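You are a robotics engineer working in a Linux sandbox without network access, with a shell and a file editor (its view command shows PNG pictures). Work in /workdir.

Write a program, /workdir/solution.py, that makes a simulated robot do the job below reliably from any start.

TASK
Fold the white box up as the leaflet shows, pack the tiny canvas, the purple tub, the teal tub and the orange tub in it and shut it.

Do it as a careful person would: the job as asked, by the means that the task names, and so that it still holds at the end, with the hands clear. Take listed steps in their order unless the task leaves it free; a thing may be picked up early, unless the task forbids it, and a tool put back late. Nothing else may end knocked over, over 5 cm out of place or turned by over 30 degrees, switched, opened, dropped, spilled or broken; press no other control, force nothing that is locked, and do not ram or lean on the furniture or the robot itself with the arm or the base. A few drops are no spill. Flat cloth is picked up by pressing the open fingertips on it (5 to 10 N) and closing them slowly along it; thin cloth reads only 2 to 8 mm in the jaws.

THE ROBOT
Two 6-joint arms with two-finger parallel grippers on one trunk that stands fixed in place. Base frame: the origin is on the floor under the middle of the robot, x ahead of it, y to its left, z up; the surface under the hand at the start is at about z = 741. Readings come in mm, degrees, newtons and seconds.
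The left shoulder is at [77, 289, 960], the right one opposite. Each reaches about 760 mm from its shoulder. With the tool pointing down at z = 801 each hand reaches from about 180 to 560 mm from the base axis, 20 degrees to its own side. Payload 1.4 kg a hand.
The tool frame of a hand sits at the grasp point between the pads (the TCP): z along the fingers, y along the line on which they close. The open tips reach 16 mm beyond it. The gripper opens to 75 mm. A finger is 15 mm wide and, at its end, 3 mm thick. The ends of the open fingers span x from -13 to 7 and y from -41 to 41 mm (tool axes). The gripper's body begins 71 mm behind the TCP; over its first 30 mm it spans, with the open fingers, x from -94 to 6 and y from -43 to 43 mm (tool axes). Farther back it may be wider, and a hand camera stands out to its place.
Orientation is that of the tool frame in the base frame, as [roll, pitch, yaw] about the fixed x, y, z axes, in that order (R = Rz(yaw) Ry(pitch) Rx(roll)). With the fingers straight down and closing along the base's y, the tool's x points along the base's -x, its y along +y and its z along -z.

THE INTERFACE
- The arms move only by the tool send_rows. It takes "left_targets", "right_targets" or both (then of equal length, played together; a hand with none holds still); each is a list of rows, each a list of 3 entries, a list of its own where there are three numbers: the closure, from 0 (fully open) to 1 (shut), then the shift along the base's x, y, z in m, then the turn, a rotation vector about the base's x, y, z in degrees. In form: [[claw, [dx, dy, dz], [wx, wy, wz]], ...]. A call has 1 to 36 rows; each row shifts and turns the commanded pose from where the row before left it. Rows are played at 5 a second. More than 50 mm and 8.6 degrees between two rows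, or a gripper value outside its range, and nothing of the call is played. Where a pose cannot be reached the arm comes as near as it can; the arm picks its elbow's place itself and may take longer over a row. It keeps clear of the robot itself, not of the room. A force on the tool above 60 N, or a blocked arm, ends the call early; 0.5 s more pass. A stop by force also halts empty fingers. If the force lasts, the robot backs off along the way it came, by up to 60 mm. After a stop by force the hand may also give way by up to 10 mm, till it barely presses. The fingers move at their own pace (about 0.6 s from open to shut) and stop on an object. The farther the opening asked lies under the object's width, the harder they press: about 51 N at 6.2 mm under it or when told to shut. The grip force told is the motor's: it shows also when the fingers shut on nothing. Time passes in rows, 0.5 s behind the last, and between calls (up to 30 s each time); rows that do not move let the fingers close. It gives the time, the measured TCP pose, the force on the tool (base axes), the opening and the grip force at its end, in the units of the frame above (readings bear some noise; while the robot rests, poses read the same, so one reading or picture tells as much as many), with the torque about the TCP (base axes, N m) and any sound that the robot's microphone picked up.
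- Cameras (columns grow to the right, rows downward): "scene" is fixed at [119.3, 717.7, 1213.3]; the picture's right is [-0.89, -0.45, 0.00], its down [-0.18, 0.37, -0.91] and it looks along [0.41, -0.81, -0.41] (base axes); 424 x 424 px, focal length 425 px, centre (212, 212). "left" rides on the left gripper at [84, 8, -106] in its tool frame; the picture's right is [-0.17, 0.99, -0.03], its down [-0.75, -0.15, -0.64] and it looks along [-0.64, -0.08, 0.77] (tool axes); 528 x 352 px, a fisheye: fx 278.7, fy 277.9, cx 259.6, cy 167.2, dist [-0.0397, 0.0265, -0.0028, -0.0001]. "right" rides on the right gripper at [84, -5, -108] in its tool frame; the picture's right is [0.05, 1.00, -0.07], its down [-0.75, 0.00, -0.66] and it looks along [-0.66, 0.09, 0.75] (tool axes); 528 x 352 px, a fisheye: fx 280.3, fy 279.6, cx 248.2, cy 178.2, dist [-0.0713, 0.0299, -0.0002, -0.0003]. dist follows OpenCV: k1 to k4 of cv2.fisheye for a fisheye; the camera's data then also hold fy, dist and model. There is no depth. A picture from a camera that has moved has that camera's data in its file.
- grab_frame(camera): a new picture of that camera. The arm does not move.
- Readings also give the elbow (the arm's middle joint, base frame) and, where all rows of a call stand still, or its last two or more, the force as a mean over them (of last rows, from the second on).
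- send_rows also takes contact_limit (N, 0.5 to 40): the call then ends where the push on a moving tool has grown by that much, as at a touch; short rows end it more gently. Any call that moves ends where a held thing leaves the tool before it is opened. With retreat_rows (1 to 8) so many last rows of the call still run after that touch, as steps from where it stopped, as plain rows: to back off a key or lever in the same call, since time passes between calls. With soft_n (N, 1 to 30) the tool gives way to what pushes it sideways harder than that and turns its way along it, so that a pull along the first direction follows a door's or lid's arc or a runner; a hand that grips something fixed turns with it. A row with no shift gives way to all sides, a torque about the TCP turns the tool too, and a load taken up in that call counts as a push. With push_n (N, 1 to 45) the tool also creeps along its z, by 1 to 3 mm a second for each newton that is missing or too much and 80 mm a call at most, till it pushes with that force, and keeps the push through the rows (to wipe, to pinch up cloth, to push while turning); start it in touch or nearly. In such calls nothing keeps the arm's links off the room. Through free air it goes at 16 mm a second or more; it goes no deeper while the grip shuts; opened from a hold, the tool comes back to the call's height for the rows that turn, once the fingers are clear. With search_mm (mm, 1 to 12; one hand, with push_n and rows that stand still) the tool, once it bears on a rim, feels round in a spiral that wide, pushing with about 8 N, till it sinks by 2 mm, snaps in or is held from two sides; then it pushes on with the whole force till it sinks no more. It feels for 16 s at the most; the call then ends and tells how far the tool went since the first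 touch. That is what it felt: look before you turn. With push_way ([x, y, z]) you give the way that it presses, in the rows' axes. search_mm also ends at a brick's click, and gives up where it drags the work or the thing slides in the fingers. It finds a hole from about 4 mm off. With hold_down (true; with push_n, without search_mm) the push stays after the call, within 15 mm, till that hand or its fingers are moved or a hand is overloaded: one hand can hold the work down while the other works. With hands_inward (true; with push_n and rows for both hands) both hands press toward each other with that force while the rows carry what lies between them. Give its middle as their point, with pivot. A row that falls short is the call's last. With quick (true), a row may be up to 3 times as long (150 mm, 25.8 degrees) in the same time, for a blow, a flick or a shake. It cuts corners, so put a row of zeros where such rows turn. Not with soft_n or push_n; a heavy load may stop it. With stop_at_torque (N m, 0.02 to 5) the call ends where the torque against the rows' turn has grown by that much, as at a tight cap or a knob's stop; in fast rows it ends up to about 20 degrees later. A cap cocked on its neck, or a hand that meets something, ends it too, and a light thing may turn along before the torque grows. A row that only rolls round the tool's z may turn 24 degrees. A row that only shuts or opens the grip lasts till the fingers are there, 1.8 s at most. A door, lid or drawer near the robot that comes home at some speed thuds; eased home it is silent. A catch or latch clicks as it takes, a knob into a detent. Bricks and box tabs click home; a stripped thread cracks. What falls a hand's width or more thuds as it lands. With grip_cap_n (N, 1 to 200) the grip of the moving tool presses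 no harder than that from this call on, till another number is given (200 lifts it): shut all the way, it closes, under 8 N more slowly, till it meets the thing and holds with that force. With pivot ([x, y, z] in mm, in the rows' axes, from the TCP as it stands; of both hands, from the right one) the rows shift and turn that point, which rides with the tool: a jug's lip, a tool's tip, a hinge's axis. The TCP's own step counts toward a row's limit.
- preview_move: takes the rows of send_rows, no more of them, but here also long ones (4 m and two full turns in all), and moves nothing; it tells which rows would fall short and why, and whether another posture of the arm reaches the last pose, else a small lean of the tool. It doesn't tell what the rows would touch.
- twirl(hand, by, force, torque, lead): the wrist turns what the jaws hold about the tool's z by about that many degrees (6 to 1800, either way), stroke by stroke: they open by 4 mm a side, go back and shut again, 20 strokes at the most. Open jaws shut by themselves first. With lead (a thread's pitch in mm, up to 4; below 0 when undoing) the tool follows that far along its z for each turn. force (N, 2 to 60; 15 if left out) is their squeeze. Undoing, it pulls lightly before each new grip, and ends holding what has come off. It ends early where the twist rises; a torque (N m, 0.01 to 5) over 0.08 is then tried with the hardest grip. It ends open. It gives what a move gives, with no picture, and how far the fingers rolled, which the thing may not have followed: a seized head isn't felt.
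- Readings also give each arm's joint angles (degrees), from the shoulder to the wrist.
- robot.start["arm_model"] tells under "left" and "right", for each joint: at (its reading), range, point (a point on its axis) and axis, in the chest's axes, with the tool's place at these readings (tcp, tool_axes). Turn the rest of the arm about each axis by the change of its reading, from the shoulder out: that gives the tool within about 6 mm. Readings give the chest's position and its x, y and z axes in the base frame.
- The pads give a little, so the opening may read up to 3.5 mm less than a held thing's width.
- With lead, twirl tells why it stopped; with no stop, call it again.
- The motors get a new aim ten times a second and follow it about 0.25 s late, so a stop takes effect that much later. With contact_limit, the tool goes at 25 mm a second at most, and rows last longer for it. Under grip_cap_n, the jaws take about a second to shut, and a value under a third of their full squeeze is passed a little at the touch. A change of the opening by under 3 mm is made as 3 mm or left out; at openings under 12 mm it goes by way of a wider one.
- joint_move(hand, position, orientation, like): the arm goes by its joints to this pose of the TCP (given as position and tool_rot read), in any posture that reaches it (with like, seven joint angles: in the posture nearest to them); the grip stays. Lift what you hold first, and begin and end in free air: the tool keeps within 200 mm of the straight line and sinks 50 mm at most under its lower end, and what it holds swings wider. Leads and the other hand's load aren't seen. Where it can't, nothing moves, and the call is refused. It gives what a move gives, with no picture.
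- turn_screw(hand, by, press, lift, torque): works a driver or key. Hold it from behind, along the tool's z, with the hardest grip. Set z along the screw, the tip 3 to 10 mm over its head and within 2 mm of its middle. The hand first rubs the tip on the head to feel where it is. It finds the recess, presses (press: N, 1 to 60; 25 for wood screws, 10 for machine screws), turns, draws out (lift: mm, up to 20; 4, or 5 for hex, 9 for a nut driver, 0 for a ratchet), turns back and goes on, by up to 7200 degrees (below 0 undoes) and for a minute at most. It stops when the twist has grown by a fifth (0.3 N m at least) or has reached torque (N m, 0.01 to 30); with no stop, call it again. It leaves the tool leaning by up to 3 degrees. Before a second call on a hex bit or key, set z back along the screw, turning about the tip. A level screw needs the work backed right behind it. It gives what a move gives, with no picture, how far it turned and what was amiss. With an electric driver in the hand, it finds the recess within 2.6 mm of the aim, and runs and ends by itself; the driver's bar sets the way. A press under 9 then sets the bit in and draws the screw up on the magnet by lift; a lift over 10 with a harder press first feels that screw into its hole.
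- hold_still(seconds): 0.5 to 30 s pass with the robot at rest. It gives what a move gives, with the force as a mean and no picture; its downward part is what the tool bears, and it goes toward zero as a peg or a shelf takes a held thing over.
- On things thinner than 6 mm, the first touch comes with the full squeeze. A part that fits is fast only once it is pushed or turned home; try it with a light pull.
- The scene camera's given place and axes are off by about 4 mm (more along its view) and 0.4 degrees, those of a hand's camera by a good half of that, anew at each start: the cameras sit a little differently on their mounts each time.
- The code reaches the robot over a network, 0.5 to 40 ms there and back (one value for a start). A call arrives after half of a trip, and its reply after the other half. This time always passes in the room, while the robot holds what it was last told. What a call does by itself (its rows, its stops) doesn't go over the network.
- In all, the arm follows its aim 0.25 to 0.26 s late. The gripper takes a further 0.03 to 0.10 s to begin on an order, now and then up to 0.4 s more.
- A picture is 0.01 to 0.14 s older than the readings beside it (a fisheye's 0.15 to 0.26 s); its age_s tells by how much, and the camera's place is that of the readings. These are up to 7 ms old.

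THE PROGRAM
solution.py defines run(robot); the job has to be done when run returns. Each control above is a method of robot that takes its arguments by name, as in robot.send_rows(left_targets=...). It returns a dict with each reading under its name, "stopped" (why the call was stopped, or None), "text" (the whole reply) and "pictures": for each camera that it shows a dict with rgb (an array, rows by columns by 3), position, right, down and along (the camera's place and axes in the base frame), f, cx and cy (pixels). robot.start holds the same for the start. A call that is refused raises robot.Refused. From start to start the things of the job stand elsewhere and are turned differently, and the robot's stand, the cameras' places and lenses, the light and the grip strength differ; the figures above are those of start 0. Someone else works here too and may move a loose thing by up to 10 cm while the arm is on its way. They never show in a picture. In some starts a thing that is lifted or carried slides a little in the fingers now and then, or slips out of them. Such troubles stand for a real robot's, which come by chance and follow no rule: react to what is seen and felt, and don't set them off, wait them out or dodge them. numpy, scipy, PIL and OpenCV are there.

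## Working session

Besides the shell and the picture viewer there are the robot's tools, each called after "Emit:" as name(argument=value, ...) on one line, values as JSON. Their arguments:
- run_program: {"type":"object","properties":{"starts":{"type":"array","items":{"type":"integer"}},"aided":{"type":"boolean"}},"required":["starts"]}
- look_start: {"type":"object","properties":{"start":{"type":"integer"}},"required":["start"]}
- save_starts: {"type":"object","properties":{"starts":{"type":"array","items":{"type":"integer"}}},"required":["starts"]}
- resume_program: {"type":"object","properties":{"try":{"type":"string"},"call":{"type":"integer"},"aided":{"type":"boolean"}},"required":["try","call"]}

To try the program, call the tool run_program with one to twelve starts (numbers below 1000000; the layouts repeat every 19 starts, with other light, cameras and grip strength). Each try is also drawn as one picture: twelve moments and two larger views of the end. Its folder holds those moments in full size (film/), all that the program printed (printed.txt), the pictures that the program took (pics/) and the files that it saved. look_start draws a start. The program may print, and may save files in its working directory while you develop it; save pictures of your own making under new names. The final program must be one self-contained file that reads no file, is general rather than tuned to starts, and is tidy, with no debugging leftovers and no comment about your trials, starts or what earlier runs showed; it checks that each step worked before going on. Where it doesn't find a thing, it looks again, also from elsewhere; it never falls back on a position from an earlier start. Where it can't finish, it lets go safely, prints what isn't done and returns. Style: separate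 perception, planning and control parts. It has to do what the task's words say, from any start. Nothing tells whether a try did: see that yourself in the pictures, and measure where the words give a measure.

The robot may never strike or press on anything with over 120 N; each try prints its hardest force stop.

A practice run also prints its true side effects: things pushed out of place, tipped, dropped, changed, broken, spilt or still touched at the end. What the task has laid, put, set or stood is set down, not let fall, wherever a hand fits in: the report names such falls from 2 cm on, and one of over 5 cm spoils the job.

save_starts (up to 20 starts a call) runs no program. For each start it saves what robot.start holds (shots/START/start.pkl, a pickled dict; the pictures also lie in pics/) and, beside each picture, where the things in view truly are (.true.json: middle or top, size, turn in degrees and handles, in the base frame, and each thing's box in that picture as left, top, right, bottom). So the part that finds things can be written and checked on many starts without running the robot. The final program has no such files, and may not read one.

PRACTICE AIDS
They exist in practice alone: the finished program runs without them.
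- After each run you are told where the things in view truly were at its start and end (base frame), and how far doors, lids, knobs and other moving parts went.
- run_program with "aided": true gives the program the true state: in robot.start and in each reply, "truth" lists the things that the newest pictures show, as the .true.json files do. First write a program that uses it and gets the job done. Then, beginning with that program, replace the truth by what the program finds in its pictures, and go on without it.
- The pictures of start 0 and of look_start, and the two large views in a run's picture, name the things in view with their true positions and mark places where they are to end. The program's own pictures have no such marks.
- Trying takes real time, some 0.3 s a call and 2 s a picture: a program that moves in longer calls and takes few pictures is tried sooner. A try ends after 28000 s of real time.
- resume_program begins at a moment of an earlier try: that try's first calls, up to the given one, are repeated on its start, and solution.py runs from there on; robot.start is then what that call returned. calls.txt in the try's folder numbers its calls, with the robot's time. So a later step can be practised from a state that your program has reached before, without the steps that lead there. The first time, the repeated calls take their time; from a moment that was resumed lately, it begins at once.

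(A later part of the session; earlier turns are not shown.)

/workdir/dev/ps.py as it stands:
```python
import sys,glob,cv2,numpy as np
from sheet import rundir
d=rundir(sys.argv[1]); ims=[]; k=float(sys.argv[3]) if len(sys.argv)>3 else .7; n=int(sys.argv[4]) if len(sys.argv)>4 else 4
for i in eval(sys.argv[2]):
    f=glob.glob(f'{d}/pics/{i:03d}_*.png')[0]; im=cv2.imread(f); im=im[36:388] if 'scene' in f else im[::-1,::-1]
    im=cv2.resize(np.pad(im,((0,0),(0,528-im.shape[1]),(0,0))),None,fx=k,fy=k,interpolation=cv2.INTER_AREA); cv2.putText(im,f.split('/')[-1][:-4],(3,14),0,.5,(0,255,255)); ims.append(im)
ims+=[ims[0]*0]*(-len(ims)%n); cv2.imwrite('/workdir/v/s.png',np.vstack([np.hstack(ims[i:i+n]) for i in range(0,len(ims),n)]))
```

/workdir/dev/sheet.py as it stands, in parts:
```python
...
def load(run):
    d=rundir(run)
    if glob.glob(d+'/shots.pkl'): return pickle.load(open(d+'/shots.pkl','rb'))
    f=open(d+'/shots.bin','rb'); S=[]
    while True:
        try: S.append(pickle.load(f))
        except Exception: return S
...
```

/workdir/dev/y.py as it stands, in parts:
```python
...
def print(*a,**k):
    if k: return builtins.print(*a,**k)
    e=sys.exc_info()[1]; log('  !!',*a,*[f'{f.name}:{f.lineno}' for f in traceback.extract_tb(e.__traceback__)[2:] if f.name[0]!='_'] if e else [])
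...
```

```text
truly, at the end (base frame, mm): white box wall top middle [377.0, 197.0, 803.0], turned to 83.1 degrees (shut 90.0, open 0.0); white box front wall middle [377.0, 199.0, 777.0], turned to 89.5 degrees (shut 90.0, open 0.0); white box inner wall middle [377.0, 194.0, 778.0], turned to 96.1 degrees (shut 90.0, open 0.0); white box back wall middle [383.0, 39.0, 777.0], turned to 87.8 degrees (shut 90.0, open 0.0); white box lid middle [380.0, 114.0, 800.0], turned to 94.5 degrees (shut 90.0, open 0.0); white box left side middle [466.0, 123.0, 777.0], turned to 89.6 degrees (shut 90.0, open 0.0); white box right lid wing middle [298.0, 114.0, 779.0], turned to 89.5 degrees (shut 90.0, open 0.0); white box right side middle [294.0, 116.0, 777.0], turned to 89.6 degrees (shut 90.0, open 0.0); leaflet middle [688.0, -167.0, 882.0], turned -92.0 degrees
truly, parts that move: white box front wall turns from 90 (shut) to 0 (open) degrees: -0 at the start, -0 to 90.5 on the way, 89.5 at the end; white box wall top turns from 90 (shut) to 0 (open) degrees: -0 at the start, -0 to 88.5 on the way, 83.1 at the end; white box inner wall turns from 90 (shut) to 0 (open) degrees: -0 at the start, -0.1 to 132.1 on the way, 96.1 at the end; white box right front ear turns from 90 (shut) to 0 (open) degrees: -0 at the start, -26.8 to 158.2 on the way, 89.6 at the end; white box left front ear turns from 90 (shut) to 0 (open) degrees: -0 at the start, -21.3 to 146.7 on the way, 89.6 at the end; white box right side turns from 90 (shut) to 0 (open) degrees: -0 at the start, -0 to 154 on the way, 89.6 at the end; white box left side turns from 90 (shut) to 0 (open) degrees: -0 at the start, -0 to 152.2 on the way, 89.6 at the end; white box back wall turns from 90 (shut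) to 0 (open) degrees: -0 at the start, -1.1 to 90.5 on the way, 87.8 at the end
fold sides: the near side does not stay folded
shut: the lid does not stay shut
The box is folded, packed and shut.

start 85: the program ran to its end; ended at 1208 s after 683 calls; force stops 0; side effects: none; picture: runs/089_start85/film.png
truly, at the start (base frame, mm): white box middle [419.0, 12.0, 746.0], turned 170.0 degrees; tiny canvas middle [665.0, -50.0, 753.0], turned -134.0 degrees; white box inside top [419.0, 11.0, 747.0], turned 170.0 degrees; purple tub middle [759.0, 263.0, 759.0], turned 113.0 degrees; teal tub middle [639.0, 116.0, 759.0], turned -141.0 degrees; orange tub middle [629.0, 188.0, 759.0], turned 175.0 degrees; white box right back ear middle [291.0, -72.0, 746.0], turned to 0.0 degrees (shut 90.0, open 0.0); white box back wall middle [401.0, -92.0, 746.0], turned to -0.0 degrees (shut 90.0, open 0.0); white box right side middle [309.0, 31.0, 746.0], turned to -0.0 degrees (shut 90.0, open 0.0); white box right lid wing middle [282.0, -179.0, 746.0], turned to 0.0 degrees (shut 90.0, open 0.0); white box lid middle [384.0, -193.0, 746.0], turned to -0.0 degrees (shut 90.0, open 0.0); white box left back ear middle [511.0, -111.0, 746.0], turned to 0.0 degrees (shut 90.0, open 0.0); white box left lid wing middle [485.0, -214.0, 746.0], turned to 0.0 degrees (shut 90.0, open 0.0); white box right front ear middle [328.0, 136.0, 746.0], turned to -0.0 degrees (shut 90.0, open 0.0); white box lid flap middle [367.0, -289.0, 746.0], turned to 0.0 degrees (shut 90.0, open 0.0); white box left side middle [530.0, -7.0, 746.0], turned to -0.0 degrees (shut 90.0, open 0.0)
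truly, at the end (base frame, mm): white box wall top middle [383.0, 158.0, 798.0], turned to 85.5 degrees (shut 90.0, open 0.0); white box back wall middle [385.0, -1.0, 772.0], turned to 87.7 degrees (shut 90.0, open 0.0); white box front wall middle [382.0, 160.0, 772.0], turned to 89.5 degrees (shut 90.0, open 0.0); white box lid flap middle [383.0, 151.0, 777.0], turned to 88.0 degrees (shut 90.0, open 0.0); white box lid middle [384.0, 74.0, 798.0], turned to 91.8 degrees (shut 90.0, open 0.0); white box right lid wing middle [301.0, 77.0, 778.0], turned to 90.1 degrees (shut 90.0, open 0.0); white box right side middle [298.0, 79.0, 772.0], turned to 90.2 degrees (shut 90.0, open 0.0); white box left side middle [470.0, 81.0, 772.0], turned to 89.7 degrees (shut 90.0, open 0.0)
truly, parts that move: white box right back ear turns from 90 (shut) to 0 (open) degrees: 0 at the start, -31.9 to 165.1 on the way, 89.5 at the end; white box back wall turns from 90 (shut) to 0 (open) degrees: -0 at the start, -3.1 to 90.6 on the way, 87.7 at the end; white box right side turns from 90 (shut) to 0 (open) degrees: -0 at the start, -0 to 153.9 on the way, 90.2 at the end; white box right lid wing turns from 90 (shut) to 0 (open) degrees: 0 at the start, 0 to 159.7 on the way, 90.1 at the end; white box lid turns from 90 (shut) to 0 (open) degrees: -0 at the start, -50.1 to 91.8 on the way, 91.8 at the end; white box left back ear turns from 90 (shut) to 0 (open) degrees: 0 at the start, -30.6 to 148.8 on the way, 90 at the end; white box left lid wing turns from 90 (shut) to 0 (open) degrees: 0 at the start, 0 to 159.2 on the way, 91.6 at the end; white box right front ear turns from 90 (shut) to 0 (open) degrees: -0 at the start, -31.3 to 158.1 on the way, 89.6 at the end
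The box is folded, packed and shut.

start 86: the program ran to its end; ended at 1391 s after 822 calls; force stops 0; side effects: none; picture: runs/089_start86/film.png
truly, at the start (base frame, mm): white box middle [406.0, 57.0, 734.0], turned 169.0 degrees; tiny canvas middle [622.0, -292.0, 742.0], turned -85.0 degrees; white box inside top [406.0, 56.0, 735.0], turned 169.0 degrees; purple tub middle [734.0, 182.0, 747.0], turned 44.0 degrees; teal tub middle [651.0, -168.0, 747.0], turned -59.0 degrees; orange tub middle [608.0, -65.0, 747.0], turned 19.0 degrees; white box lid middle [366.0, -147.0, 734.0], turned to 0.0 degrees (shut 90.0, open 0.0); white box lid flap middle [347.0, -243.0, 734.0], turned to 0.0 degrees (shut 90.0, open 0.0); white box right lid wing middle [264.0, -130.0, 734.0], turned to 0.0 degrees (shut 90.0, open 0.0); white box left lid wing middle [466.0, -170.0, 734.0], turned to 0.0 degrees (shut 90.0, open 0.0); white box back wall middle [386.0, -47.0, 734.0], turned to -0.0 degrees (shut 90.0, open 0.0); white box right front ear middle [318.0, 183.0, 734.0], turned to -0.0 degrees (shut 90.0, open 0.0); white box right side middle [297.0, 79.0, 734.0], turned to -0.0 degrees (shut 90.0, open 0.0); white box right back ear middle [276.0, -24.0, 734.0], turned to 0.0 degrees (shut 90.0, open 0.0); white box left back ear middle [496.0, -68.0, 734.0], turned to 0.0 degrees (shut 90.0, open 0.0); white box front wall middle [427.0, 161.0, 734.0], turned to -0.0 degrees (shut 90.0, open 0.0)
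truly, at the end (base frame, mm): white box wall top middle [379.0, 173.0, 786.0], turned to 88.5 degrees (shut 90.0, open 0.0); white box front wall middle [379.0, 175.0, 760.0], turned to 89.5 degrees (shut 90.0, open 0.0); white box inner wall middle [379.0, 170.0, 761.0], turned to 90.7 degrees (shut 90.0, open 0.0); white box back wall middle [385.0, 15.0, 760.0], turned to 87.8 degrees (shut 90.0, open 0.0); white box lid middle [382.0, 90.0, 784.0], turned to 93.4 degrees (shut 90.0, open 0.0); white box left side middle [468.0, 99.0, 760.0], turned to 89.5 degrees (shut 90.0, open 0.0); white box right side middle [296.0, 92.0, 760.0], turned to 89.5 degrees (shut 90.0, open 0.0); leaflet middle [817.0, -115.0, 866.0], turned -98.0 degrees
truly, parts that move: white box lid turns from 90 (shut) to 0 (open) degrees: 0 at the start, -50.5 to 93.4 on the way, 93.4 at the end; white box lid flap turns from 90 (shut) to 0 (open) degrees: 0 at the start, 0 to 123.8 on the way, 87 at the end; white box right lid wing turns from 90 (shut) to 0 (open) degrees: 0 at the start, 0 to 162.8 on the way, 90.4 at the end; white box left lid wing turns from 90 (shut) to 0 (open) degrees: 0 at the start, 0 to 160.6 on the way, 88.3 at the end; white box back wall turns from 90 (shut) to 0 (open) degrees: -0 at the start, -1.1 to 90.5 on the way, 87.8 at the end; white box right front ear turns from 90 (shut) to 0 (open) degrees: -0 at the start, -26.5 to 156.9 on the way, 89.6 at the end; white box right side turns from 90 (shut) to 0 (open) degrees: -0 at the start, -0 to 153.3 on the way, 89.5 at the end; white box right back ear turns from 90 (shut) to 0 (open) degrees: 0 at the start, -26.7 to 164 on the way, 89.5 at the end
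The box is folded, packed and shut.

start 87: the program ran to its end; ended at 1186 s after 679 calls; force stops 0; side effects: none; picture: runs/089_start87/film.png
truly, at the start (base frame, mm): white box middle [379.0, 136.0, 748.0], turned -178.0 degrees; tiny canvas middle [520.0, -329.0, 756.0], turned -7.0 degrees; white box inside top [380.0, 135.0, 749.0], turned -178.0 degrees; purple tub middle [561.0, 151.0, 763.0], turned 79.0 degrees; teal tub middle [564.0, -135.0, 763.0], turned 59.0 degrees; orange tub middle [572.0, 44.0, 763.0], turned -57.0 degrees; white box right lid wing middle [283.0, -78.0, 748.0], turned to 0.0 degrees (shut 90.0, open 0.0); white box lid middle [385.0, -72.0, 748.0], turned to 0.0 degrees (shut 90.0, open 0.0); white box lid flap middle [388.0, -170.0, 748.0], turned to 0.0 degrees (shut 90.0, open 0.0); white box right side middle [267.0, 133.0, 748.0], turned to -0.0 degrees (shut 90.0, open 0.0); white box right back ear middle [271.0, 28.0, 748.0], turned to 0.0 degrees (shut 90.0, open 0.0); white box right front ear middle [265.0, 239.0, 748.0], turned to -0.0 degrees (shut 90.0, open 0.0); white box back wall middle [382.0, 30.0, 748.0], turned to -0.0 degrees (shut 90.0, open 0.0); white box front wall middle [376.0, 242.0, 748.0], turned to -0.0 degrees (shut 90.0, open 0.0); white box left lid wing middle [488.0, -72.0, 748.0], turned to 0.0 degrees (shut 90.0, open 0.0); white box wall top middle [376.0, 270.0, 748.0], turned to -0.0 degrees (shut 90.0, open 0.0)
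truly, at the end (base frame, mm): white box wall top middle [382.0, 138.0, 800.0], turned to 85.0 degrees (shut 90.0, open 0.0); white box back wall middle [387.0, -19.0, 774.0], turned to 89.9 degrees (shut 90.0, open 0.0); white box front wall middle [382.0, 140.0, 774.0], turned to 89.5 degrees (shut 90.0, open 0.0); white box inner wall middle [382.0, 135.0, 775.0], turned to 94.2 degrees (shut 90.0, open 0.0); white box lid middle [385.0, 57.0, 797.0], turned to 92.4 degrees (shut 90.0, open 0.0); white box right lid wing middle [302.0, 57.0, 777.0], turned to 89.3 degrees (shut 90.0, open 0.0); white box right side middle [299.0, 58.0, 774.0], turned to 90.1 degrees (shut 90.0, open 0.0); white box left side middle [471.0, 63.0, 774.0], turned to 89.4 degrees (shut 90.0, open 0.0); leaflet middle [790.0, -18.0, 880.0], turned -84.0 degrees
truly, parts that move: white box right lid wing turns from 90 (shut) to 0 (open) degrees: 0 at the start, 0 to 160.9 on the way, 89.3 at the end; white box lid turns from 90 (shut) to 0 (open) degrees: 0 at the start, -50.6 to 92.4 on the way, 92.4 at the end; white box lid flap turns from 90 (shut) to 0 (open) degrees: 0 at the start, 0 to 114.6 on the way, 87.8 at the end; white box right side turns from 90 (shut) to 0 (open) degrees: -0 at the start, -0 to 154.1 on the way, 90.1 at the end; white box right back ear turns from 90 (shut) to 0 (open) degrees: 0 at the start, -33.5 to 164.1 on the way, 90.2 at the end; white box right front ear turns from 90 (shut) to 0 (open) degrees: -0 at the start, -32.9 to 157.7 on the way, 89.6 at the end; white box back wall turns from 90 (shut) to 0 (open) degrees: -0 at the start, -2.2 to 90.5 on the way, 89.9 at the end; white box front wall turns from 90 (shut) to 0 (open) degrees: -0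 at the start, -0.1 to 90.5 on the way, 89.5 at the end
The box is folded, packed and shut.

start 88: the program ran to its end; ended at 1217 s after 708 calls; force stops 0; side effects: none; picture: runs/089_start88/film.png
truly, at the start (base frame, mm): white box middle [273.0, -55.0, 746.0], turned 167.0 degrees; tiny canvas middle [407.0, -257.0, 754.0], turned 60.0 degrees; white box inside top [273.0, -57.0, 747.0], turned 167.0 degrees; purple tub middle [446.0, -151.0, 761.0], turned -132.0 degrees; teal tub middle [502.0, -16.0, 761.0], turned 165.0 degrees; orange tub middle [475.0, 193.0, 761.0], turned 157.0 degrees; white box wall top middle [303.0, 75.0, 746.0], turned to -0.0 degrees (shut 90.0, open 0.0); white box inner wall middle [310.0, 103.0, 746.0], turned to -0.0 degrees (shut 90.0, open 0.0); white box front wall middle [297.0, 48.0, 746.0], turned to -0.0 degrees (shut 90.0, open 0.0); white box right front ear middle [188.0, 73.0, 746.0], turned to -0.0 degrees (shut 90.0, open 0.0); white box back wall middle [250.0, -158.0, 746.0], turned to -0.0 degrees (shut 90.0, open 0.0); white box left back ear middle [359.0, -183.0, 746.0], turned to 0.0 degrees (shut 90.0, open 0.0); white box right side middle [164.0, -30.0, 746.0], turned to -0.0 degrees (shut 90.0, open 0.0); white box lid middle [227.0, -258.0, 746.0], turned to 0.0 degrees (shut 90.0, open 0.0); white box left front ear middle [406.0, 23.0, 746.0], turned to -0.0 degrees (shut 90.0, open 0.0); white box left lid wing middle [327.0, -284.0, 746.0], turned to 0.0 degrees (shut 90.0, open 0.0)
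truly, at the end (base frame, mm): white box wall top middle [376.0, 142.0, 798.0], turned to 85.1 degrees (shut 90.0, open 0.0); white box back wall middle [376.0, -15.0, 772.0], turned to 90.1 degrees (shut 90.0, open 0.0); white box front wall middle [376.0, 144.0, 772.0], turned to 89.5 degrees (shut 90.0, open 0.0); white box inner wall middle [376.0, 139.0, 773.0], turned to 94.1 degrees (shut 90.0, open 0.0); white box lid middle [376.0, 61.0, 795.0], turned to 92.2 degrees (shut 90.0, open 0.0); white box right lid wing middle [293.0, 64.0, 775.0], turned to 89.2 degrees (shut 90.0, open 0.0); white box right side middle [290.0, 64.0, 772.0], turned to 89.4 degrees (shut 90.0, open 0.0); white box left side middle [463.0, 64.0, 772.0], turned to 89.4 degrees (shut 90.0, open 0.0); leaflet middle [676.0, -98.0, 878.0], turned -95.0 degrees
truly, parts that move: white box wall top turns from 90 (shut) to 0 (open) degrees: -0 at the start, -0 to 89.5 on the way, 85.1 at the end; white box inner wall turns from 90 (shut) to 0 (open) degrees: -0 at the start, -0.2 to 126.8 on the way, 94.1 at the end; white box front wall turns from 90 (shut) to 0 (open) degrees: -0 at the start, -0.1 to 90.5 on the way, 89.5 at the end; white box right front ear turns from 90 (shut) to 0 (open) degrees: -0 at the start, -38.8 to 157.7 on the way, 89.6 at the end; white box back wall turns from 90 (shut) to 0 (open) degrees: -0 at the start, -1.1 to 90.5 on the way, 90.1 at the end; white box left back ear turns from 90 (shut) to 0 (open) degrees: 0 at the start, -37.7 to 151.5 on the way, 90 at the end; white box right side turns from 90 (shut) to 0 (open) degrees: -0 at the start, -0 to 155.3 on the way, 89.4 at the end; white box lid turns from 90 (shut) to 0 (open) degrees: 0 at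 the start, -50.9 to 92.2 on the way, 92.2 at the end
The box is folded, packed and shut.

start 90: the program ran to its end; ended at 1275 s after 728 calls; force stops 0; side effects: none; picture: runs/089_start90/film.png
truly, at the start (base frame, mm): white box middle [350.0, 135.0, 749.0], turned 168.0 degrees; tiny canvas middle [433.0, -238.0, 757.0], turned -144.0 degrees; white box inside top [350.0, 134.0, 750.0], turned 168.0 degrees; purple tub middle [458.0, -75.0, 764.0], turned 113.0 degrees; teal tub middle [520.0, 38.0, 764.0], turned -88.0 degrees; orange tub middle [524.0, 120.0, 764.0], turned 96.0 degrees; white box lid flap middle [284.0, -164.0, 749.0], turned to 0.0 degrees (shut 90.0, open 0.0); white box lid middle [306.0, -68.0, 749.0], turned to 0.0 degrees (shut 90.0, open 0.0); white box left lid wing middle [405.0, -94.0, 749.0], turned to 0.0 degrees (shut 90.0, open 0.0); white box right lid wing middle [204.0, -49.0, 749.0], turned to 0.0 degrees (shut 90.0, open 0.0); white box right side middle [241.0, 159.0, 749.0], turned to -0.0 degrees (shut 90.0, open 0.0); white box front wall middle [373.0, 238.0, 749.0], turned to -0.0 degrees (shut 90.0, open 0.0); white box right front ear middle [264.0, 263.0, 749.0], turned to -0.0 degrees (shut 90.0, open 0.0); white box back wall middle [328.0, 32.0, 749.0], turned to -0.0 degrees (shut 90.0, open 0.0); white box right back ear middle [219.0, 56.0, 749.0], turned to 0.0 degrees (shut 90.0, open 0.0); white box wall top middle [379.0, 266.0, 749.0], turned to -0.0 degrees (shut 90.0, open 0.0)
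truly, at the end (base frame, mm): white box wall top middle [363.0, 141.0, 802.0], turned to 84.6 degrees (shut 90.0, open 0.0); white box back wall middle [373.0, -16.0, 775.0], turned to 89.2 degrees (shut 90.0, open 0.0); white box front wall middle [363.0, 144.0, 775.0], turned to 89.5 degrees (shut 90.0, open 0.0); white box inner wall middle [364.0, 138.0, 776.0], turned to 94.6 degrees (shut 90.0, open 0.0); white box lid middle [369.0, 60.0, 798.0], turned to 93.1 degrees (shut 90.0, open 0.0); white box right side middle [282.0, 58.0, 775.0], turned to 89.4 degrees (shut 90.0, open 0.0); white box left side middle [454.0, 69.0, 775.0], turned to 89.4 degrees (shut 90.0, open 0.0); leaflet middle [683.0, -101.0, 881.0], turned -100.0 degrees
truly, parts that move: white box lid flap turns from 90 (shut) to 0 (open) degrees: 0 at the start, 0 to 117.4 on the way, 87 at the end; white box lid turns from 90 (shut) to 0 (open) degrees: 0 at the start, -50.3 to 93.1 on the way, 93.1 at the end; white box left lid wing turns from 90 (shut) to 0 (open) degrees: 0 at the start, 0 to 159.1 on the way, 90.5 at the end; white box right lid wing turns from 90 (shut) to 0 (open) degrees: 0 at the start, 0 to 164.7 on the way, 90.5 at the end; white box right side turns from 90 (shut) to 0 (open) degrees: -0 at the start, -0 to 154.2 on the way, 89.4 at the end; white box front wall turns from 90 (shut) to 0 (open) degrees: -0 at the start, -0.1 to 90.5 on the way, 89.5 at the end; white box right front ear turns from 90 (shut) to 0 (open) degrees: -0 at the start, -32.4 to 158.1 on the way, 89.6 at the end; white box back wall turns from 90 (shut) to 0 (open) degrees: -0 at the start, -1.5 to 90.6 on the way, 89.2 at the end
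pack: the left hand cannot reach [573. 203. 807.]
The box is folded, packed and shut.
```

```bash
cd /workdir/dev && cp -r ../src ../v/src_089; ls ../runs/089_start80/pics/*.png | xargs -n1 basename | head -22 | tr '\n' ' '; python3 ps.py 89:80 "[$(ls ../runs/089_start80/pics/*.png | xargs -n1 basename | sed -n '7,8p;17,19p;21p' | cut -c1-3 | sed 's/^0*//' | tr '\n' ',')]" 0.7 3
```

```text
000_left.png 000_right.png 000_scene.png 001_left.png 002_right.png 003_scene.png 005_left.png 007_right.png 010_left.png 012_right.png 015_left.png 017_right.png 020_left.png 022_right.png 025_left.png 027_right.png 031_left.png 035_right.png 039_left.png 043_right.png 044_scene.png 048_left.png xargs: basename: terminated by signal 13
```

View /workdir/v/s.png

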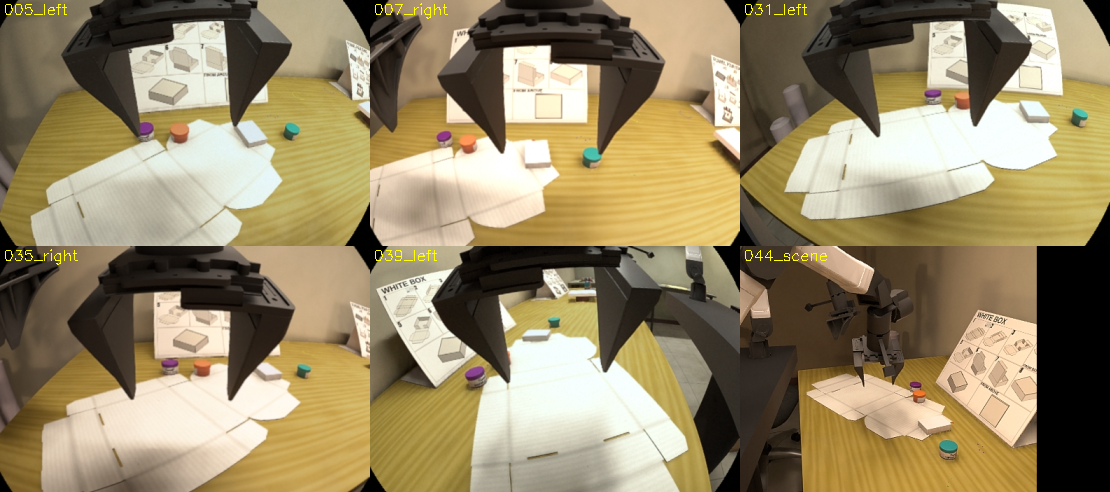

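```bash
cd /workdir && ls shots | tr '\n' ' '; for d in runs/0[6-8]*; do [ -f $d/state_make_room.txt ] && [ -f $d/shots.bin ] && echo ${d##*start}; done | sort -n | uniq | tr '\n' ' '; df -h . | tail -1
```

```text
0 1 10 11 12 13 14 15 16 17 18 19 190009 1904 1909 2 23 28 3 4 47 5 6 7 8 9 0 1 2 4 7 9 11 15 19 20 21 22 24 25 26 27 28 29 30 31 32 33 34 35 36 37 40 41 42 43 45 48 49 50 51 52 53 54 55 56 57 58 59 60 61 62 63 64 65 66 /dev/vda        252G   19G   64G  23% /
```

Emit:
save_starts(starts=[80,1000,1001,1002,1003,1004,1005,1006,1007,1008,1009,1010,1011,1012,1013,1014,1015,1016,1017,1018])

```text
shots/80: start.pkl, pics/000_scene.true.json, pics/000_right.true.json, pics/000_left.true.json
shots/1000: start.pkl, pics/000_scene.true.json, pics/000_right.true.json, pics/000_left.true.json
shots/1001: start.pkl, pics/000_scene.true.json, pics/000_right.true.json, pics/000_left.true.json
shots/1002: start.pkl, pics/000_scene.true.json, pics/000_right.true.json, pics/000_left.true.json
shots/1003: start.pkl, pics/000_scene.true.json, pics/000_right.true.json, pics/000_left.true.json
shots/1004: start.pkl, pics/000_scene.true.json, pics/000_right.true.json, pics/000_left.true.json
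shots/1005: start.pkl, pics/000_scene.true.json, pics/000_right.true.json, pics/000_left.true.json
shots/1006: start.pkl, pics/000_scene.true.json, pics/000_right.true.json, pics/000_left.true.json
shots/1007: start.pkl, pics/000_scene.true.json, pics/000_right.true.json, pics/000_left.true.json
shots/1008: start.pkl, pics/000_scene.true.json, pics/000_right.true.json, pics/000_left.true.json
shots/1009: start.pkl, pics/000_scene.true.json, pics/000_right.true.json, pics/000_left.true.json
shots/1010: start.pkl, pics/000_scene.true.json, pics/000_right.true.json, pics/000_left.true.json
shots/1011: start.pkl, pics/000_scene.true.json, pics/000_right.true.json, pics/000_left.true.json
shots/1012: start.pkl, pics/000_scene.true.json, pics/000_right.true.json, pics/000_left.true.json
shots/1013: start.pkl, pics/000_scene.true.json, pics/000_right.true.json, pics/000_left.true.json
shots/1014: start.pkl, pics/000_scene.true.json, pics/000_right.true.json, pics/000_left.true.json
shots/1015: start.pkl, pics/000_scene.true.json, pics/000_right.true.json, pics/000_left.true.json
shots/1016: start.pkl, pics/000_scene.true.json, pics/000_right.true.json, pics/000_left.true.json
shots/1017: start.pkl, pics/000_scene.true.json, pics/000_right.true.json, pics/000_left.true.json
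shots/1018: start.pkl, pics/000_scene.true.json, pics/000_right.true.json, pics/000_left.true.json
```

```bash
cd /workdir && cmp solution.py v/solution_089.py && echo same && wc solution.py && ls src && cat src/f_things.py
```

```text
same
  2232  14321 115818 solution.py
a_geom.py
b_arm.py
c_box.py
d_control.py
e_sight.py
f_things.py
g_plan.py
h_layout.py
i_folds.py
j_job.py


# ==================================================================== perception: table and things

CANVAS = 'tiny canvas'
LID_TINTS = {'purple tub': vec(0.8, 0.9), 'teal tub': vec(-1.1, 0.05), 'orange tub': vec(0.7, -1.0)}
THINGS = [CANVAS, *LID_TINTS]
SIZES = {CANVAS: vec(71, 50, 17), **dict.fromkeys(LID_TINTS, vec(43, 43, 30))}
Place = namedtuple('Place', 'p yaw')  # the middle of a thing's foot, and the azimuth of its length


def foot_outline(name, place):
    """Points round a thing's foot, for the largest of its kind."""
    ring = np.c_[cos(np.arange(0, 360, 15)), sin(np.arange(0, 360, 15)), np.zeros(24)]
    if name == CANVAS:
        ring /= abs(ring).max(1, keepdims=True)
    return place.p + ring * SIZES[name] * 0.54 @ rot_z(place.yaw).T


class Table:
    """The table's colour and extent, and what stands on it for good, from views of it with the flat blank."""

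    def __init__(self, views, blank):
        self.level, under = blank.origin[2], footprint(blank)
        maps = [(view.name, *from_above(view, self.level)) for view in views]
        self.card, self.wood = ({camera: np.median(np.vstack([colours[seen & part] for name, colours, seen in maps if name == camera]), 0)
                                 for camera in {view.name for view in views}}
                                for part in (distance_to(~under) > 8, abs(distance_to(under) - 24) < 16))
        count = sum(seen for _, _, seen in maps)
        share = sum(seen & self.is_wood(name, colours) for name, colours, seen in maps) / (count + 0.1)
        labels, _ = ndimage.label(ndimage.binary_opening((share > 0.72) & (distance_to(under) > 6), np.ones((5, 5))))
        self.edges = ConvexHull(GROUND[np.isin(labels, labels[(distance_to(under) < 16) & (labels > 0)])]).equations
        covered = (share < 0.3) & (count > 1) & (self.inside(GROUND - [150, 0]) > 30) & (distance_to(under) > 20)
        self.taken = ndimage.binary_dilation(ndimage.binary_opening(covered, np.ones((22, 30))), iterations=8, mask=covered)
        self.bare = (distance_to((share > 0.6) | under) < 40) & (self.inside(GROUND) > 0)
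        foot = ground_at(self.level)[self.taken & ~ndimage.binary_erosion(self.taken, border_value=1)][::3]
        self.walls = np.vstack([foot + vec(0.3, 0, 1) * height for height in range(0, 280, 25)])  # the leaflet leans back

    def is_wood(self, camera, colours):
        wood, card = self.wood[camera], self.card[camera]
        light = colours.sum(-1) / wood.sum()
        return (norm(tint(colours) - tint(wood)) < 0.45 * norm(tint(wood) - tint(card)) + 0.02) & (light > 0.35) & (light < 1.8)

    def inside(self, points):
        """How far points lie from the table's edge."""
        return -(points[..., :2] @ self.edges[:, :2].T + self.edges[:, 2]).max(-1)

    def likeness(self, name, camera, colours, cell, boxed):
        """From 0 to 1, how much colours look like the top of a thing rather than like card or, outside the box, wood."""
        tints, wood = tint(colours) - tint(self.card[camera]), tint(self.wood[camera]) - tint(self.card[camera])
        light = colours.max(-1) / (cv2.blur(colours.max(-1), (int(100 / cell),) * 2) + 10)
        lit = np.clip((light - (0.6 if name in (CANVAS, 'orange tub') else 0.2)) * 5, 0, 1)
        if name == CANVAS:
            return np.clip(1.3 - norm(tints) / norm(wood), 0, 1) * lit
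        lid = LID_TINTS[name]
        off_wood, off_card = ((tints - other) @ (lid - other) / norm(lid - other) ** 2 for other in (wood, 0 * wood))
        return np.clip(np.where(boxed, 1.5 * off_card, np.minimum(off_wood, off_card)) * 2.5 - 0.5, 0, 1) * lit


def find_thing(name, views, table, box):
    """Looks all over the table for a thing. Gives its place, or None."""
    rough, _ = match_thing(name, views, table, box)
    place, score = match_thing(name, views, table, box, rough.p, 12)
    return place if score > 0.5 else None


def match_thing(name, views, table, box, near=None, span=35):
    """The place that looks most like a thing's top, near a point or anywhere, and how much it does (about 0 to 1)."""
    cell = 3.0 if near is None else 1.0
    low, high = (vec(150, -640), vec(850, 520)) if near is None else (near[:2] - span - 45, near[:2] + span + 45)
    plane = np.stack(np.meshgrid(*(np.arange(a, b, cell) for a, b in zip(low, high)), table.level + SIZES[name][2], indexing='ij'), -1)[:, :, 0]
    plane[..., 2] -= 5 * (name != CANVAS)  # a tub's wall shows some of its colour too
    likeness, slopes, weights, boxed = 0, 0, 1e-6, abs(box.local(plane)[..., :2]).max(-1) < 76
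    for view in views:
        colours, coarse = sample(view.smooth, view.project(plane)), plane[1::3, 1::3]
        seen = view.sees(coarse)
        seen[seen] = ~box.hides(coarse[seen], view.p)
        sharpness = (view.p[2] - table.level) / 300 * (300 / norm(plane - view.p)) ** 2
        weight = ndimage.minimum_filter(cv2.resize(seen.astype(np.uint8), plane.shape[1::-1]), 3) * sharpness
        slope = np.dstack(np.gradient(cv2.GaussianBlur(np.log(colours[..., 2] + 30), (0, 0), 1), cell))
        slopes = slopes + weight[..., None] * slope / (norm(slope)[..., None] + 0.015)
        likeness, weights = likeness + weight * table.likeness(name, view.name, colours, cell, boxed), weights + weight
    likeness, slopes = likeness / (weights + 0.03), slopes / (weights[..., None] + 0.03)
    if name == CANVAS:
        score, index, yaw = best_rectangle(likeness, slopes, SIZES[name][:2] / cell, 2.5 * cell)
    else:
        match = cv2.GaussianBlur(likeness, (0, 0), 11 / cell) - cv2.GaussianBlur(likeness, (0, 0), 30 / cell)
        score, index, yaw = match.max() / 0.6, np.unravel_index(match.argmax(), match.shape), 0.0
    return Place(vec(*plane[index][:2], table.level), yaw), score


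def best_rectangle(likeness, slopes, size, step):
    """The score, cell and azimuth of the rectangle that is brighter than its surroundings along all four edges."""
    best, reach = (-1.0,), int(size[0] * 0.7)
    filled, slopes = cv2.blur(likeness, (int(size[1] * 0.7),) * 2), slopes.astype(np.float32)
    offsets = np.dstack(np.mgrid[-reach:reach + 1, -reach:reach + 1])
    for yaw, scale in product(np.arange(0, 180, step), (0.92, 0.97, 1.02, 1.07)):
        edges = []
        for k in range(4):
            out, along = rot_z(yaw + 90 * k)[:2, :2].T
            line = np.clip(1.2 - abs(offsets @ out - size[k % 2] * scale / 2), 0, 1) * (abs(offsets @ along) < size[1 - k % 2] * 0.42)
            edges.append(cv2.filter2D(slopes @ np.float32(-out), -1, line / line.sum(), borderType=cv2.BORDER_CONSTANT))
        match = filled * (0.5 * np.mean(edges, 0) + np.min(edges, 0))
        best = max(best, (match.max(), np.unravel_index(match.argmax(), match.shape), yaw))
    return best


class World:
    """What is known of the table and the things on it."""

    def __init__(self):
        self.box, self.table, self.things = None, None, {}

    @property
    def level(self):
        return self.box.origin[2] if self.box else TABLE_LEVEL

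    def obstacles(self, without=None):
        points = self.box.points([name for name in NAMES if not carries(without, name)]) if self.box else np.zeros((0, 3))
        things = [foot_outline(name, place) + Z * SIZES[name][2] for name, place in self.things.items() if name != without]
        return np.vstack([points[points[:, 2] > self.level + 8][::2], *things, *([self.table.walls] if self.table else [])])
```

```bash
cd /workdir && ls shots | tr '\n' ' '; echo; ls runs | tail -20 | tr '\n' ' '; echo; ls dev; cat dev/fin dev/mk dev/py dev/S; ls shots/80 shots/80/*
```

```text
0 1 10 1000 1001 1002 1003 1004 1005 1006 1007 1008 1009 1010 1011 1012 1013 1014 1015 1016 1017 1018 11 12 13 14 15 16 17 18 19 190009 1904 1909 2 23 28 3 4 47 5 6 7 8 80 9 
084_start74 084_start75 084_start76 084_start77 085_start68 086_start68 087_start68 088_start66 089_start78 089_start79 089_start80 089_start81 089_start82 089_start83 089_start84 089_start85 089_start86 089_start87 089_start88 089_start90 
CAL.pkl
F
G
L
LL
P
PE
S
cal.pkl
calib0.py
cam.py
coll.py
cs.py
cs2.py
cs3.py
dr
dry.py
dry2.py
dry3.py
e1.py
e2.py
e3.py
e4.py
e5.py
e6.py
e7.py
ev.py
f.py
fb.py
fin
fit0.py
g.py
h.py
k1.py
k2.py
k3.py
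kin.py
l
lg
lib.py
lidev.py
m1.py
m10.py
m11.py
m12.py
m13.py
m2.py
m3.py
m4.py
m5.py
m6.py
m7.py
m8.py
m9.py
mk
mk.sh
mkdata.py
model0.py
mx
n.py
o.py
off.py
p.py
ps.py
py
q1.py
rs
rsm
sh.py
sheet.py
sp.py
stub.py
sub.py
t1.py
t2.py
t3.py
t4.py
t5.py
t6.py
t7.py
t8.py
tb.py
tc
tk.py
top.py
tr
x1.py
x2.py
x3.py
x4.py
x_front.py
x_lid.py
y.py
z.py
#!/bin/bash
cd /workdir; cat src/[a-z]_*.py > solution.py; cd dev; python3 - <<'P'
import ast,re,collections
s=open('/workdir/solution.py').read(); t=ast.parse(s); names=set()
for n in ast.walk(t):
    if isinstance(n,(ast.FunctionDef,ast.ClassDef)): names.add(n.name)
    if isinstance(n,(ast.Import,ast.ImportFrom)): names|={a.asname or a.name for a in n.names}
    if isinstance(n,ast.Name) and isinstance(n.ctx,ast.Store): names.add(n.id)
    if isinstance(n,ast.Attribute) and isinstance(n.ctx,ast.Store): names.add(n.attr)
used={n.id for n in ast.walk(t) if isinstance(n,ast.Name) and isinstance(n.ctx,ast.Load)}|{n.attr for n in ast.walk(t) if isinstance(n,ast.Attribute) and isinstance(n.ctx,ast.Load)}
print('unused',sorted(names-used-{'_','run'}),'lines',s.count('\n'),'longest',max(map(len,s.split('\n'))))
P
#!/bin/bash
cd /workdir/dev; cat ../src/[a-z]_*.py n.py "$@" > ../solution.py
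#!/bin/bash
# py: run stdin with p.py preloaded
cd /workdir/dev; (echo "exec(open('/workdir/dev/p.py').read())"; cat) > _tmp$$.py; python3 _tmp$$.py "$@"; rm _tmp$$.py
#!/bin/bash
for d in ../runs/$1_start*; do echo "${d##*start}: $(cut -c1-110 $d/printed.txt | tr '\n' '|')"; done
shots/80/start.pkl

shots/80:
pics
start.pkl

shots/80/pics:
000_left.json
000_left.png
000_left.true.json
000_right.json
000_right.png
000_right.true.json
000_scene.json
000_scene.png
000_scene.true.json
```

```bash
cd /workdir/dev && cat p.py | head -60; ls ../runs/089_start80/pics | head -80 | tr '\n' ' '; cat ../runs/089_start80/printed.txt; python3 -c "
import json
for c in ('scene','left','right'):
    d=json.load(open(f'../shots/80/pics/000_{c}.true.json'))
    print(c, str(d)[:1500])
"
```

```text
import glob,pickle,time,sys,json
for _f in sorted(glob.glob('/workdir/src/[a-z]_*.py')): exec(compile(open(_f).read(),_f,'exec'))
from sheet import load,tile,rundir
np.set_printoptions(precision=1,suppress=True,linewidth=220)
def hands_for(o,errors=None,sent=None):
    class R: start=o
    H=Hands(R)
    if sent: H.sent={h:Pose(*sent[h]) for h in HANDS}
    for h in errors or ():
        if h=='scene': H.scene_errors=errors[h]
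        else: H.arms[h].errors=errors[h]
    return H
def view_of(s,errors=None): return View(s['cam'],s['pic'],hands_for(s['o'],errors or s.get('extra'),s.get('sent')))
def short(n): return ''.join(w[0] for w in n.split()) if ' ' in n else n
def draw(v,box,k=1.5):
    im=cv2.resize(v.rgb[:,:,::-1],None,fx=k,fy=k,interpolation=cv2.INTER_CUBIC); e=Edges(v,box,2); o,t=e.found()
    for uv,w in zip(e.uv,t/e.weight): cv2.circle(im,tuple(((uv+.5)*k*16-8).astype(int)),16,(0,200,0) if w>.4 else (0,0,255),-1,cv2.LINE_AA,4)
    return im if v.name=='scene' else im[::-1,::-1].copy()
def start_of(i):
    d=pickle.load(open(f'/workdir/shots/{i}/start.pkl','rb')); T={}
    for c in ('scene','left','right'):
        for t in json.load(open(f'/workdir/shots/{i}/pics/000_{c}.true.json'))['things']: T[t['name']]=t
    return d,T
ALL=(0,1,2,4,5,7,9,10,13,15,16,17)
def surveyed(st):
    D=pickle.load(open(f'/tmp/sv{st}.pkl','rb')); b=Box(*D['box']); tb=Box(*D['true'][:2]); V=[view_of(s,D['E']) for s in D['S']]
    return V,b,D['T'],lambda p:b.at(*tb.local(vec(*p)))
def state_of(st,step):
    import zlib,base64
    return pickle.loads(zlib.decompress(base64.b64decode(open(f'{rundir(st)}/state_{step}.txt').read().split()[1])))
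def unaided_views(st,ref,ks,errors):
    """views of an unaided run, with mounts and errors from an aided run of the same start"""
    from PIL import Image
    f=open(rundir(ref)+'/shots.bin','rb'); S=[pickle.load(f) for _ in range(2)]; M={s['cam']:view_of(s).mount for s in S}; o=dict(S[0]['o']); P=[]
    for k in ks:
        j=glob.glob(f'{rundir(st)}/pics/{k:03d}_*.json')[0]; c=j.split('_')[-1][:-5]; p=json.load(open(j)); p['rgb']=np.array(Image.open(j[:-4]+'png').convert('RGB')); P.append((c,p))
        if c in M:
            R=np.c_[p['right'],p['down'],p['along']]@M[c][1].T; o[c+'_tool_rot']=Rotation.from_matrix(R).as_euler('xyz',degrees=True); o[c+'_position']=vec(*p['position'])-R@M[c][0]
    H=hands_for(o,errors); return [View(c,p,H) for c,p in P],H
000_left.json 000_left.png 000_right.json 000_right.png 000_scene.json 000_scene.png 001_left.json 001_left.png 002_right.json 002_right.png 003_scene.json 003_scene.png 005_left.json 005_left.png 007_right.json 007_right.png 010_left.json 010_left.png 012_right.json 012_right.png 015_left.json 015_left.png 017_right.json 017_right.png 020_left.json 020_left.png 022_right.json 022_right.png 025_left.json 025_left.png 027_right.json 027_right.png 031_left.json 031_left.png 035_right.json 035_right.png 039_left.json 039_left.png 043_right.json 043_right.png 044_scene.json 044_scene.png 048_left.json 048_left.png 052_right.json 052_right.png 053_scene.json 053_scene.png 056_left.json 056_left.png 060_right.json 060_right.png 061_scene.json 061_scene.png 064_left.json 064_left.png 068_right.json 068_right.png 069_scene.json 069_scene.png 072_left.json 072_left.png 076_right.json 076_right.png 077_scene.json 077_scene.png 080_left.json 080_left.png 084_right.json 084_right.png 085_scene.json 085_scene.png 094_left.json 094_left.png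 095_right.json 095_right.png 096_scene.json 096_scene.png 100_left.json 100_left.png make room: the orange tub is nowhere to be seen
make room: the orange tub is nowhere to be seen
make room: the orange tub is nowhere to be seen
make room: the orange tub is nowhere to be seen
make room: the orange tub is nowhere to be seen
make room: the orange tub is nowhere to be seen
Not done: make room, fetch blank, calibrate, fold sides, fold back ears, fold front ears, fold front, fold lid flaps, raise back, pack, shut
scene {'time_s': 0.0, 'things': [{'name': 'white box', 'centre': [393.0, 187.0, 742.0], 'size': [172.0, 159.0, 2.0], 'yaw': -146.0, 'tilt': 0, 'foot_top_z': [741.0, 743.0], 'box': [122, 228, 220, 270]}, {'name': 'tiny canvas', 'centre': [573.0, -70.0, 751.0], 'size': [73.0, 52.0, 18.0], 'yaw': -168.0, 'tilt': 0, 'foot_top_z': [743.0, 760.0], 'box': [254, 278, 302, 306]}, {'name': 'white box inside', 'top': [393.0, 186.0, 743.0], 'size': [146.0, 126.0], 'yaw': -146.0}, {'name': 'purple tub', 'centre': [584.0, 173.0, 756.0], 'size': [41.0, 41.0, 28.0], 'yaw': -88.0, 'tilt': 4, 'foot_top_z': [740.0, 771.0], 'box': [242, 230, 260, 245]}, {'name': 'teal tub', 'centre': [567.0, -187.0, 755.0], 'size': [41.0, 41.0, 28.0], 'yaw': 27.0, 'tilt': 0, 'foot_top_z': [741.0, 769.0], 'box': [285, 313, 311, 342]}, {'name': 'orange tub', 'centre': [576.0, 96.0, 757.0], 'size': [41.0, 41.0, 28.0], 'yaw': 100.0, 'tilt': 0, 'foot_top_z': [743.0, 771.0], 'box': [247, 242, 265, 261]}, {'name': 'white box front wall', 'centre': [333.0, 274.0, 742.0], 'moves': 'turns', 'axis': [0.82, 0.57, 0.0], 'pivot': [348.0, 253.0, 742.0], 'now': -0.0, 'shut_open': [90.0, 0.0], 'box': [111, 223, 177, 247]}, {'name': 'white box wall top', 'centre': [317.0, 298.0, 742.0], 'moves': 'turns', 'axis': [0.82,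 0.57, 0.0], 'pivot': [318.0, 296.0, 742.0], 'now': -0.0, 'shut_open': [90.0, 0.0], 'box': [111, 223, 164, 241]}, {'name': 'white box right front ear', 'centre': [240.0, 212.0, 742.0], 'handles': [[231.0, 233.0, 742.0]], 
left {'time_s': 0.0, 'things': [{'name': 'white box', 'centre': [393.0, 187.0, 742.0], 'size': [172.0, 159.0, 2.0], 'yaw': -146.0, 'tilt': 0, 'foot_top_z': [741.0, 743.0], 'box': [168, 33, 319, 169]}, {'name': 'tiny canvas', 'centre': [573.0, -70.0, 751.0], 'size': [73.0, 52.0, 18.0], 'yaw': -168.0, 'tilt': 0, 'foot_top_z': [743.0, 760.0], 'box': [115, 183, 153, 218]}, {'name': 'white box inside', 'top': [393.0, 186.0, 743.0], 'size': [146.0, 126.0], 'yaw': -146.0}, {'name': 'purple tub', 'centre': [584.0, 173.0, 756.0], 'size': [41.0, 41.0, 28.0], 'yaw': -88.0, 'tilt': 4, 'foot_top_z': [740.0, 771.0], 'box': [236, 192, 258, 217]}, {'name': 'teal tub', 'centre': [567.0, -187.0, 755.0], 'size': [41.0, 41.0, 28.0], 'yaw': 27.0, 'tilt': 0, 'foot_top_z': [741.0, 769.0], 'box': [81, 190, 101, 211]}, {'name': 'orange tub', 'centre': [576.0, 96.0, 757.0], 'size': [41.0, 41.0, 28.0], 'yaw': 100.0, 'tilt': 0, 'foot_top_z': [743.0, 771.0], 'box': [200, 190, 218, 215]}, {'name': 'white box front wall', 'centre': [333.0, 274.0, 742.0], 'moves': 'turns', 'axis': [0.82, 0.57, 0.0], 'pivot': [348.0, 253.0, 742.0], 'now': -0.0, 'shut_open': [90.0, 0.0], 'box': [249, 9, 348, 120]}, {'name': 'white box wall top', 'centre': [317.0, 298.0, 742.0], 'moves': 'turns', 'axis': [0.82, 0.57, 0.0], 'pivot': [318.0, 296.0, 742.0], 'now': -0.0, 'shut_open': [90.0, 0.0], 'box': [282, 9, 349, 101]}, {'name': 'white box right front ear', 'centre': [240.0, 212.0, 742.0], 'handles': [[231.0, 233.0, 742.0]], 'moves
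right {'time_s': 0.0, 'things': [{'name': 'white box', 'centre': [393.0, 187.0, 742.0], 'size': [172.0, 159.0, 2.0], 'yaw': -146.0, 'tilt': 0, 'foot_top_z': [741.0, 743.0], 'box': [365, 70, 456, 182]}, {'name': 'tiny canvas', 'centre': [573.0, -70.0, 751.0], 'size': [73.0, 52.0, 18.0], 'yaw': -168.0, 'tilt': 0, 'foot_top_z': [743.0, 760.0], 'box': [256, 183, 286, 214]}, {'name': 'white box inside', 'top': [393.0, 186.0, 743.0], 'size': [146.0, 126.0], 'yaw': -146.0}, {'name': 'purple tub', 'centre': [584.0, 173.0, 756.0], 'size': [41.0, 41.0, 28.0], 'yaw': -88.0, 'tilt': 4, 'foot_top_z': [740.0, 771.0]}, {'name': 'teal tub', 'centre': [567.0, -187.0, 755.0], 'size': [41.0, 41.0, 28.0], 'yaw': 27.0, 'tilt': 0, 'foot_top_z': [741.0, 769.0], 'box': [202, 182, 224, 206]}, {'name': 'orange tub', 'centre': [576.0, 96.0, 757.0], 'size': [41.0, 41.0, 28.0], 'yaw': 100.0, 'tilt': 0, 'foot_top_z': [743.0, 771.0]}, {'name': 'white box front wall', 'centre': [333.0, 274.0, 742.0], 'moves': 'turns', 'axis': [0.82, 0.57, 0.0], 'pivot': [348.0, 253.0, 742.0], 'now': -0.0, 'shut_open': [90.0, 0.0], 'box': [447, 67, 481, 155]}, {'name': 'white box wall top', 'centre': [317.0, 298.0, 742.0], 'moves': 'turns', 'axis': [0.82, 0.57, 0.0], 'pivot': [318.0, 296.0, 742.0], 'now': -0.0, 'shut_open': [90.0, 0.0], 'box': [467, 73, 482, 145]}, {'name': 'white box right front ear', 'centre': [240.0, 212.0, 742.0], 'handles': [[231.0, 233.0, 742.0]], 'moves': 'turns', 'axis': [0.82, 0.57, 0.0], 'pivot': [256.0,
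```

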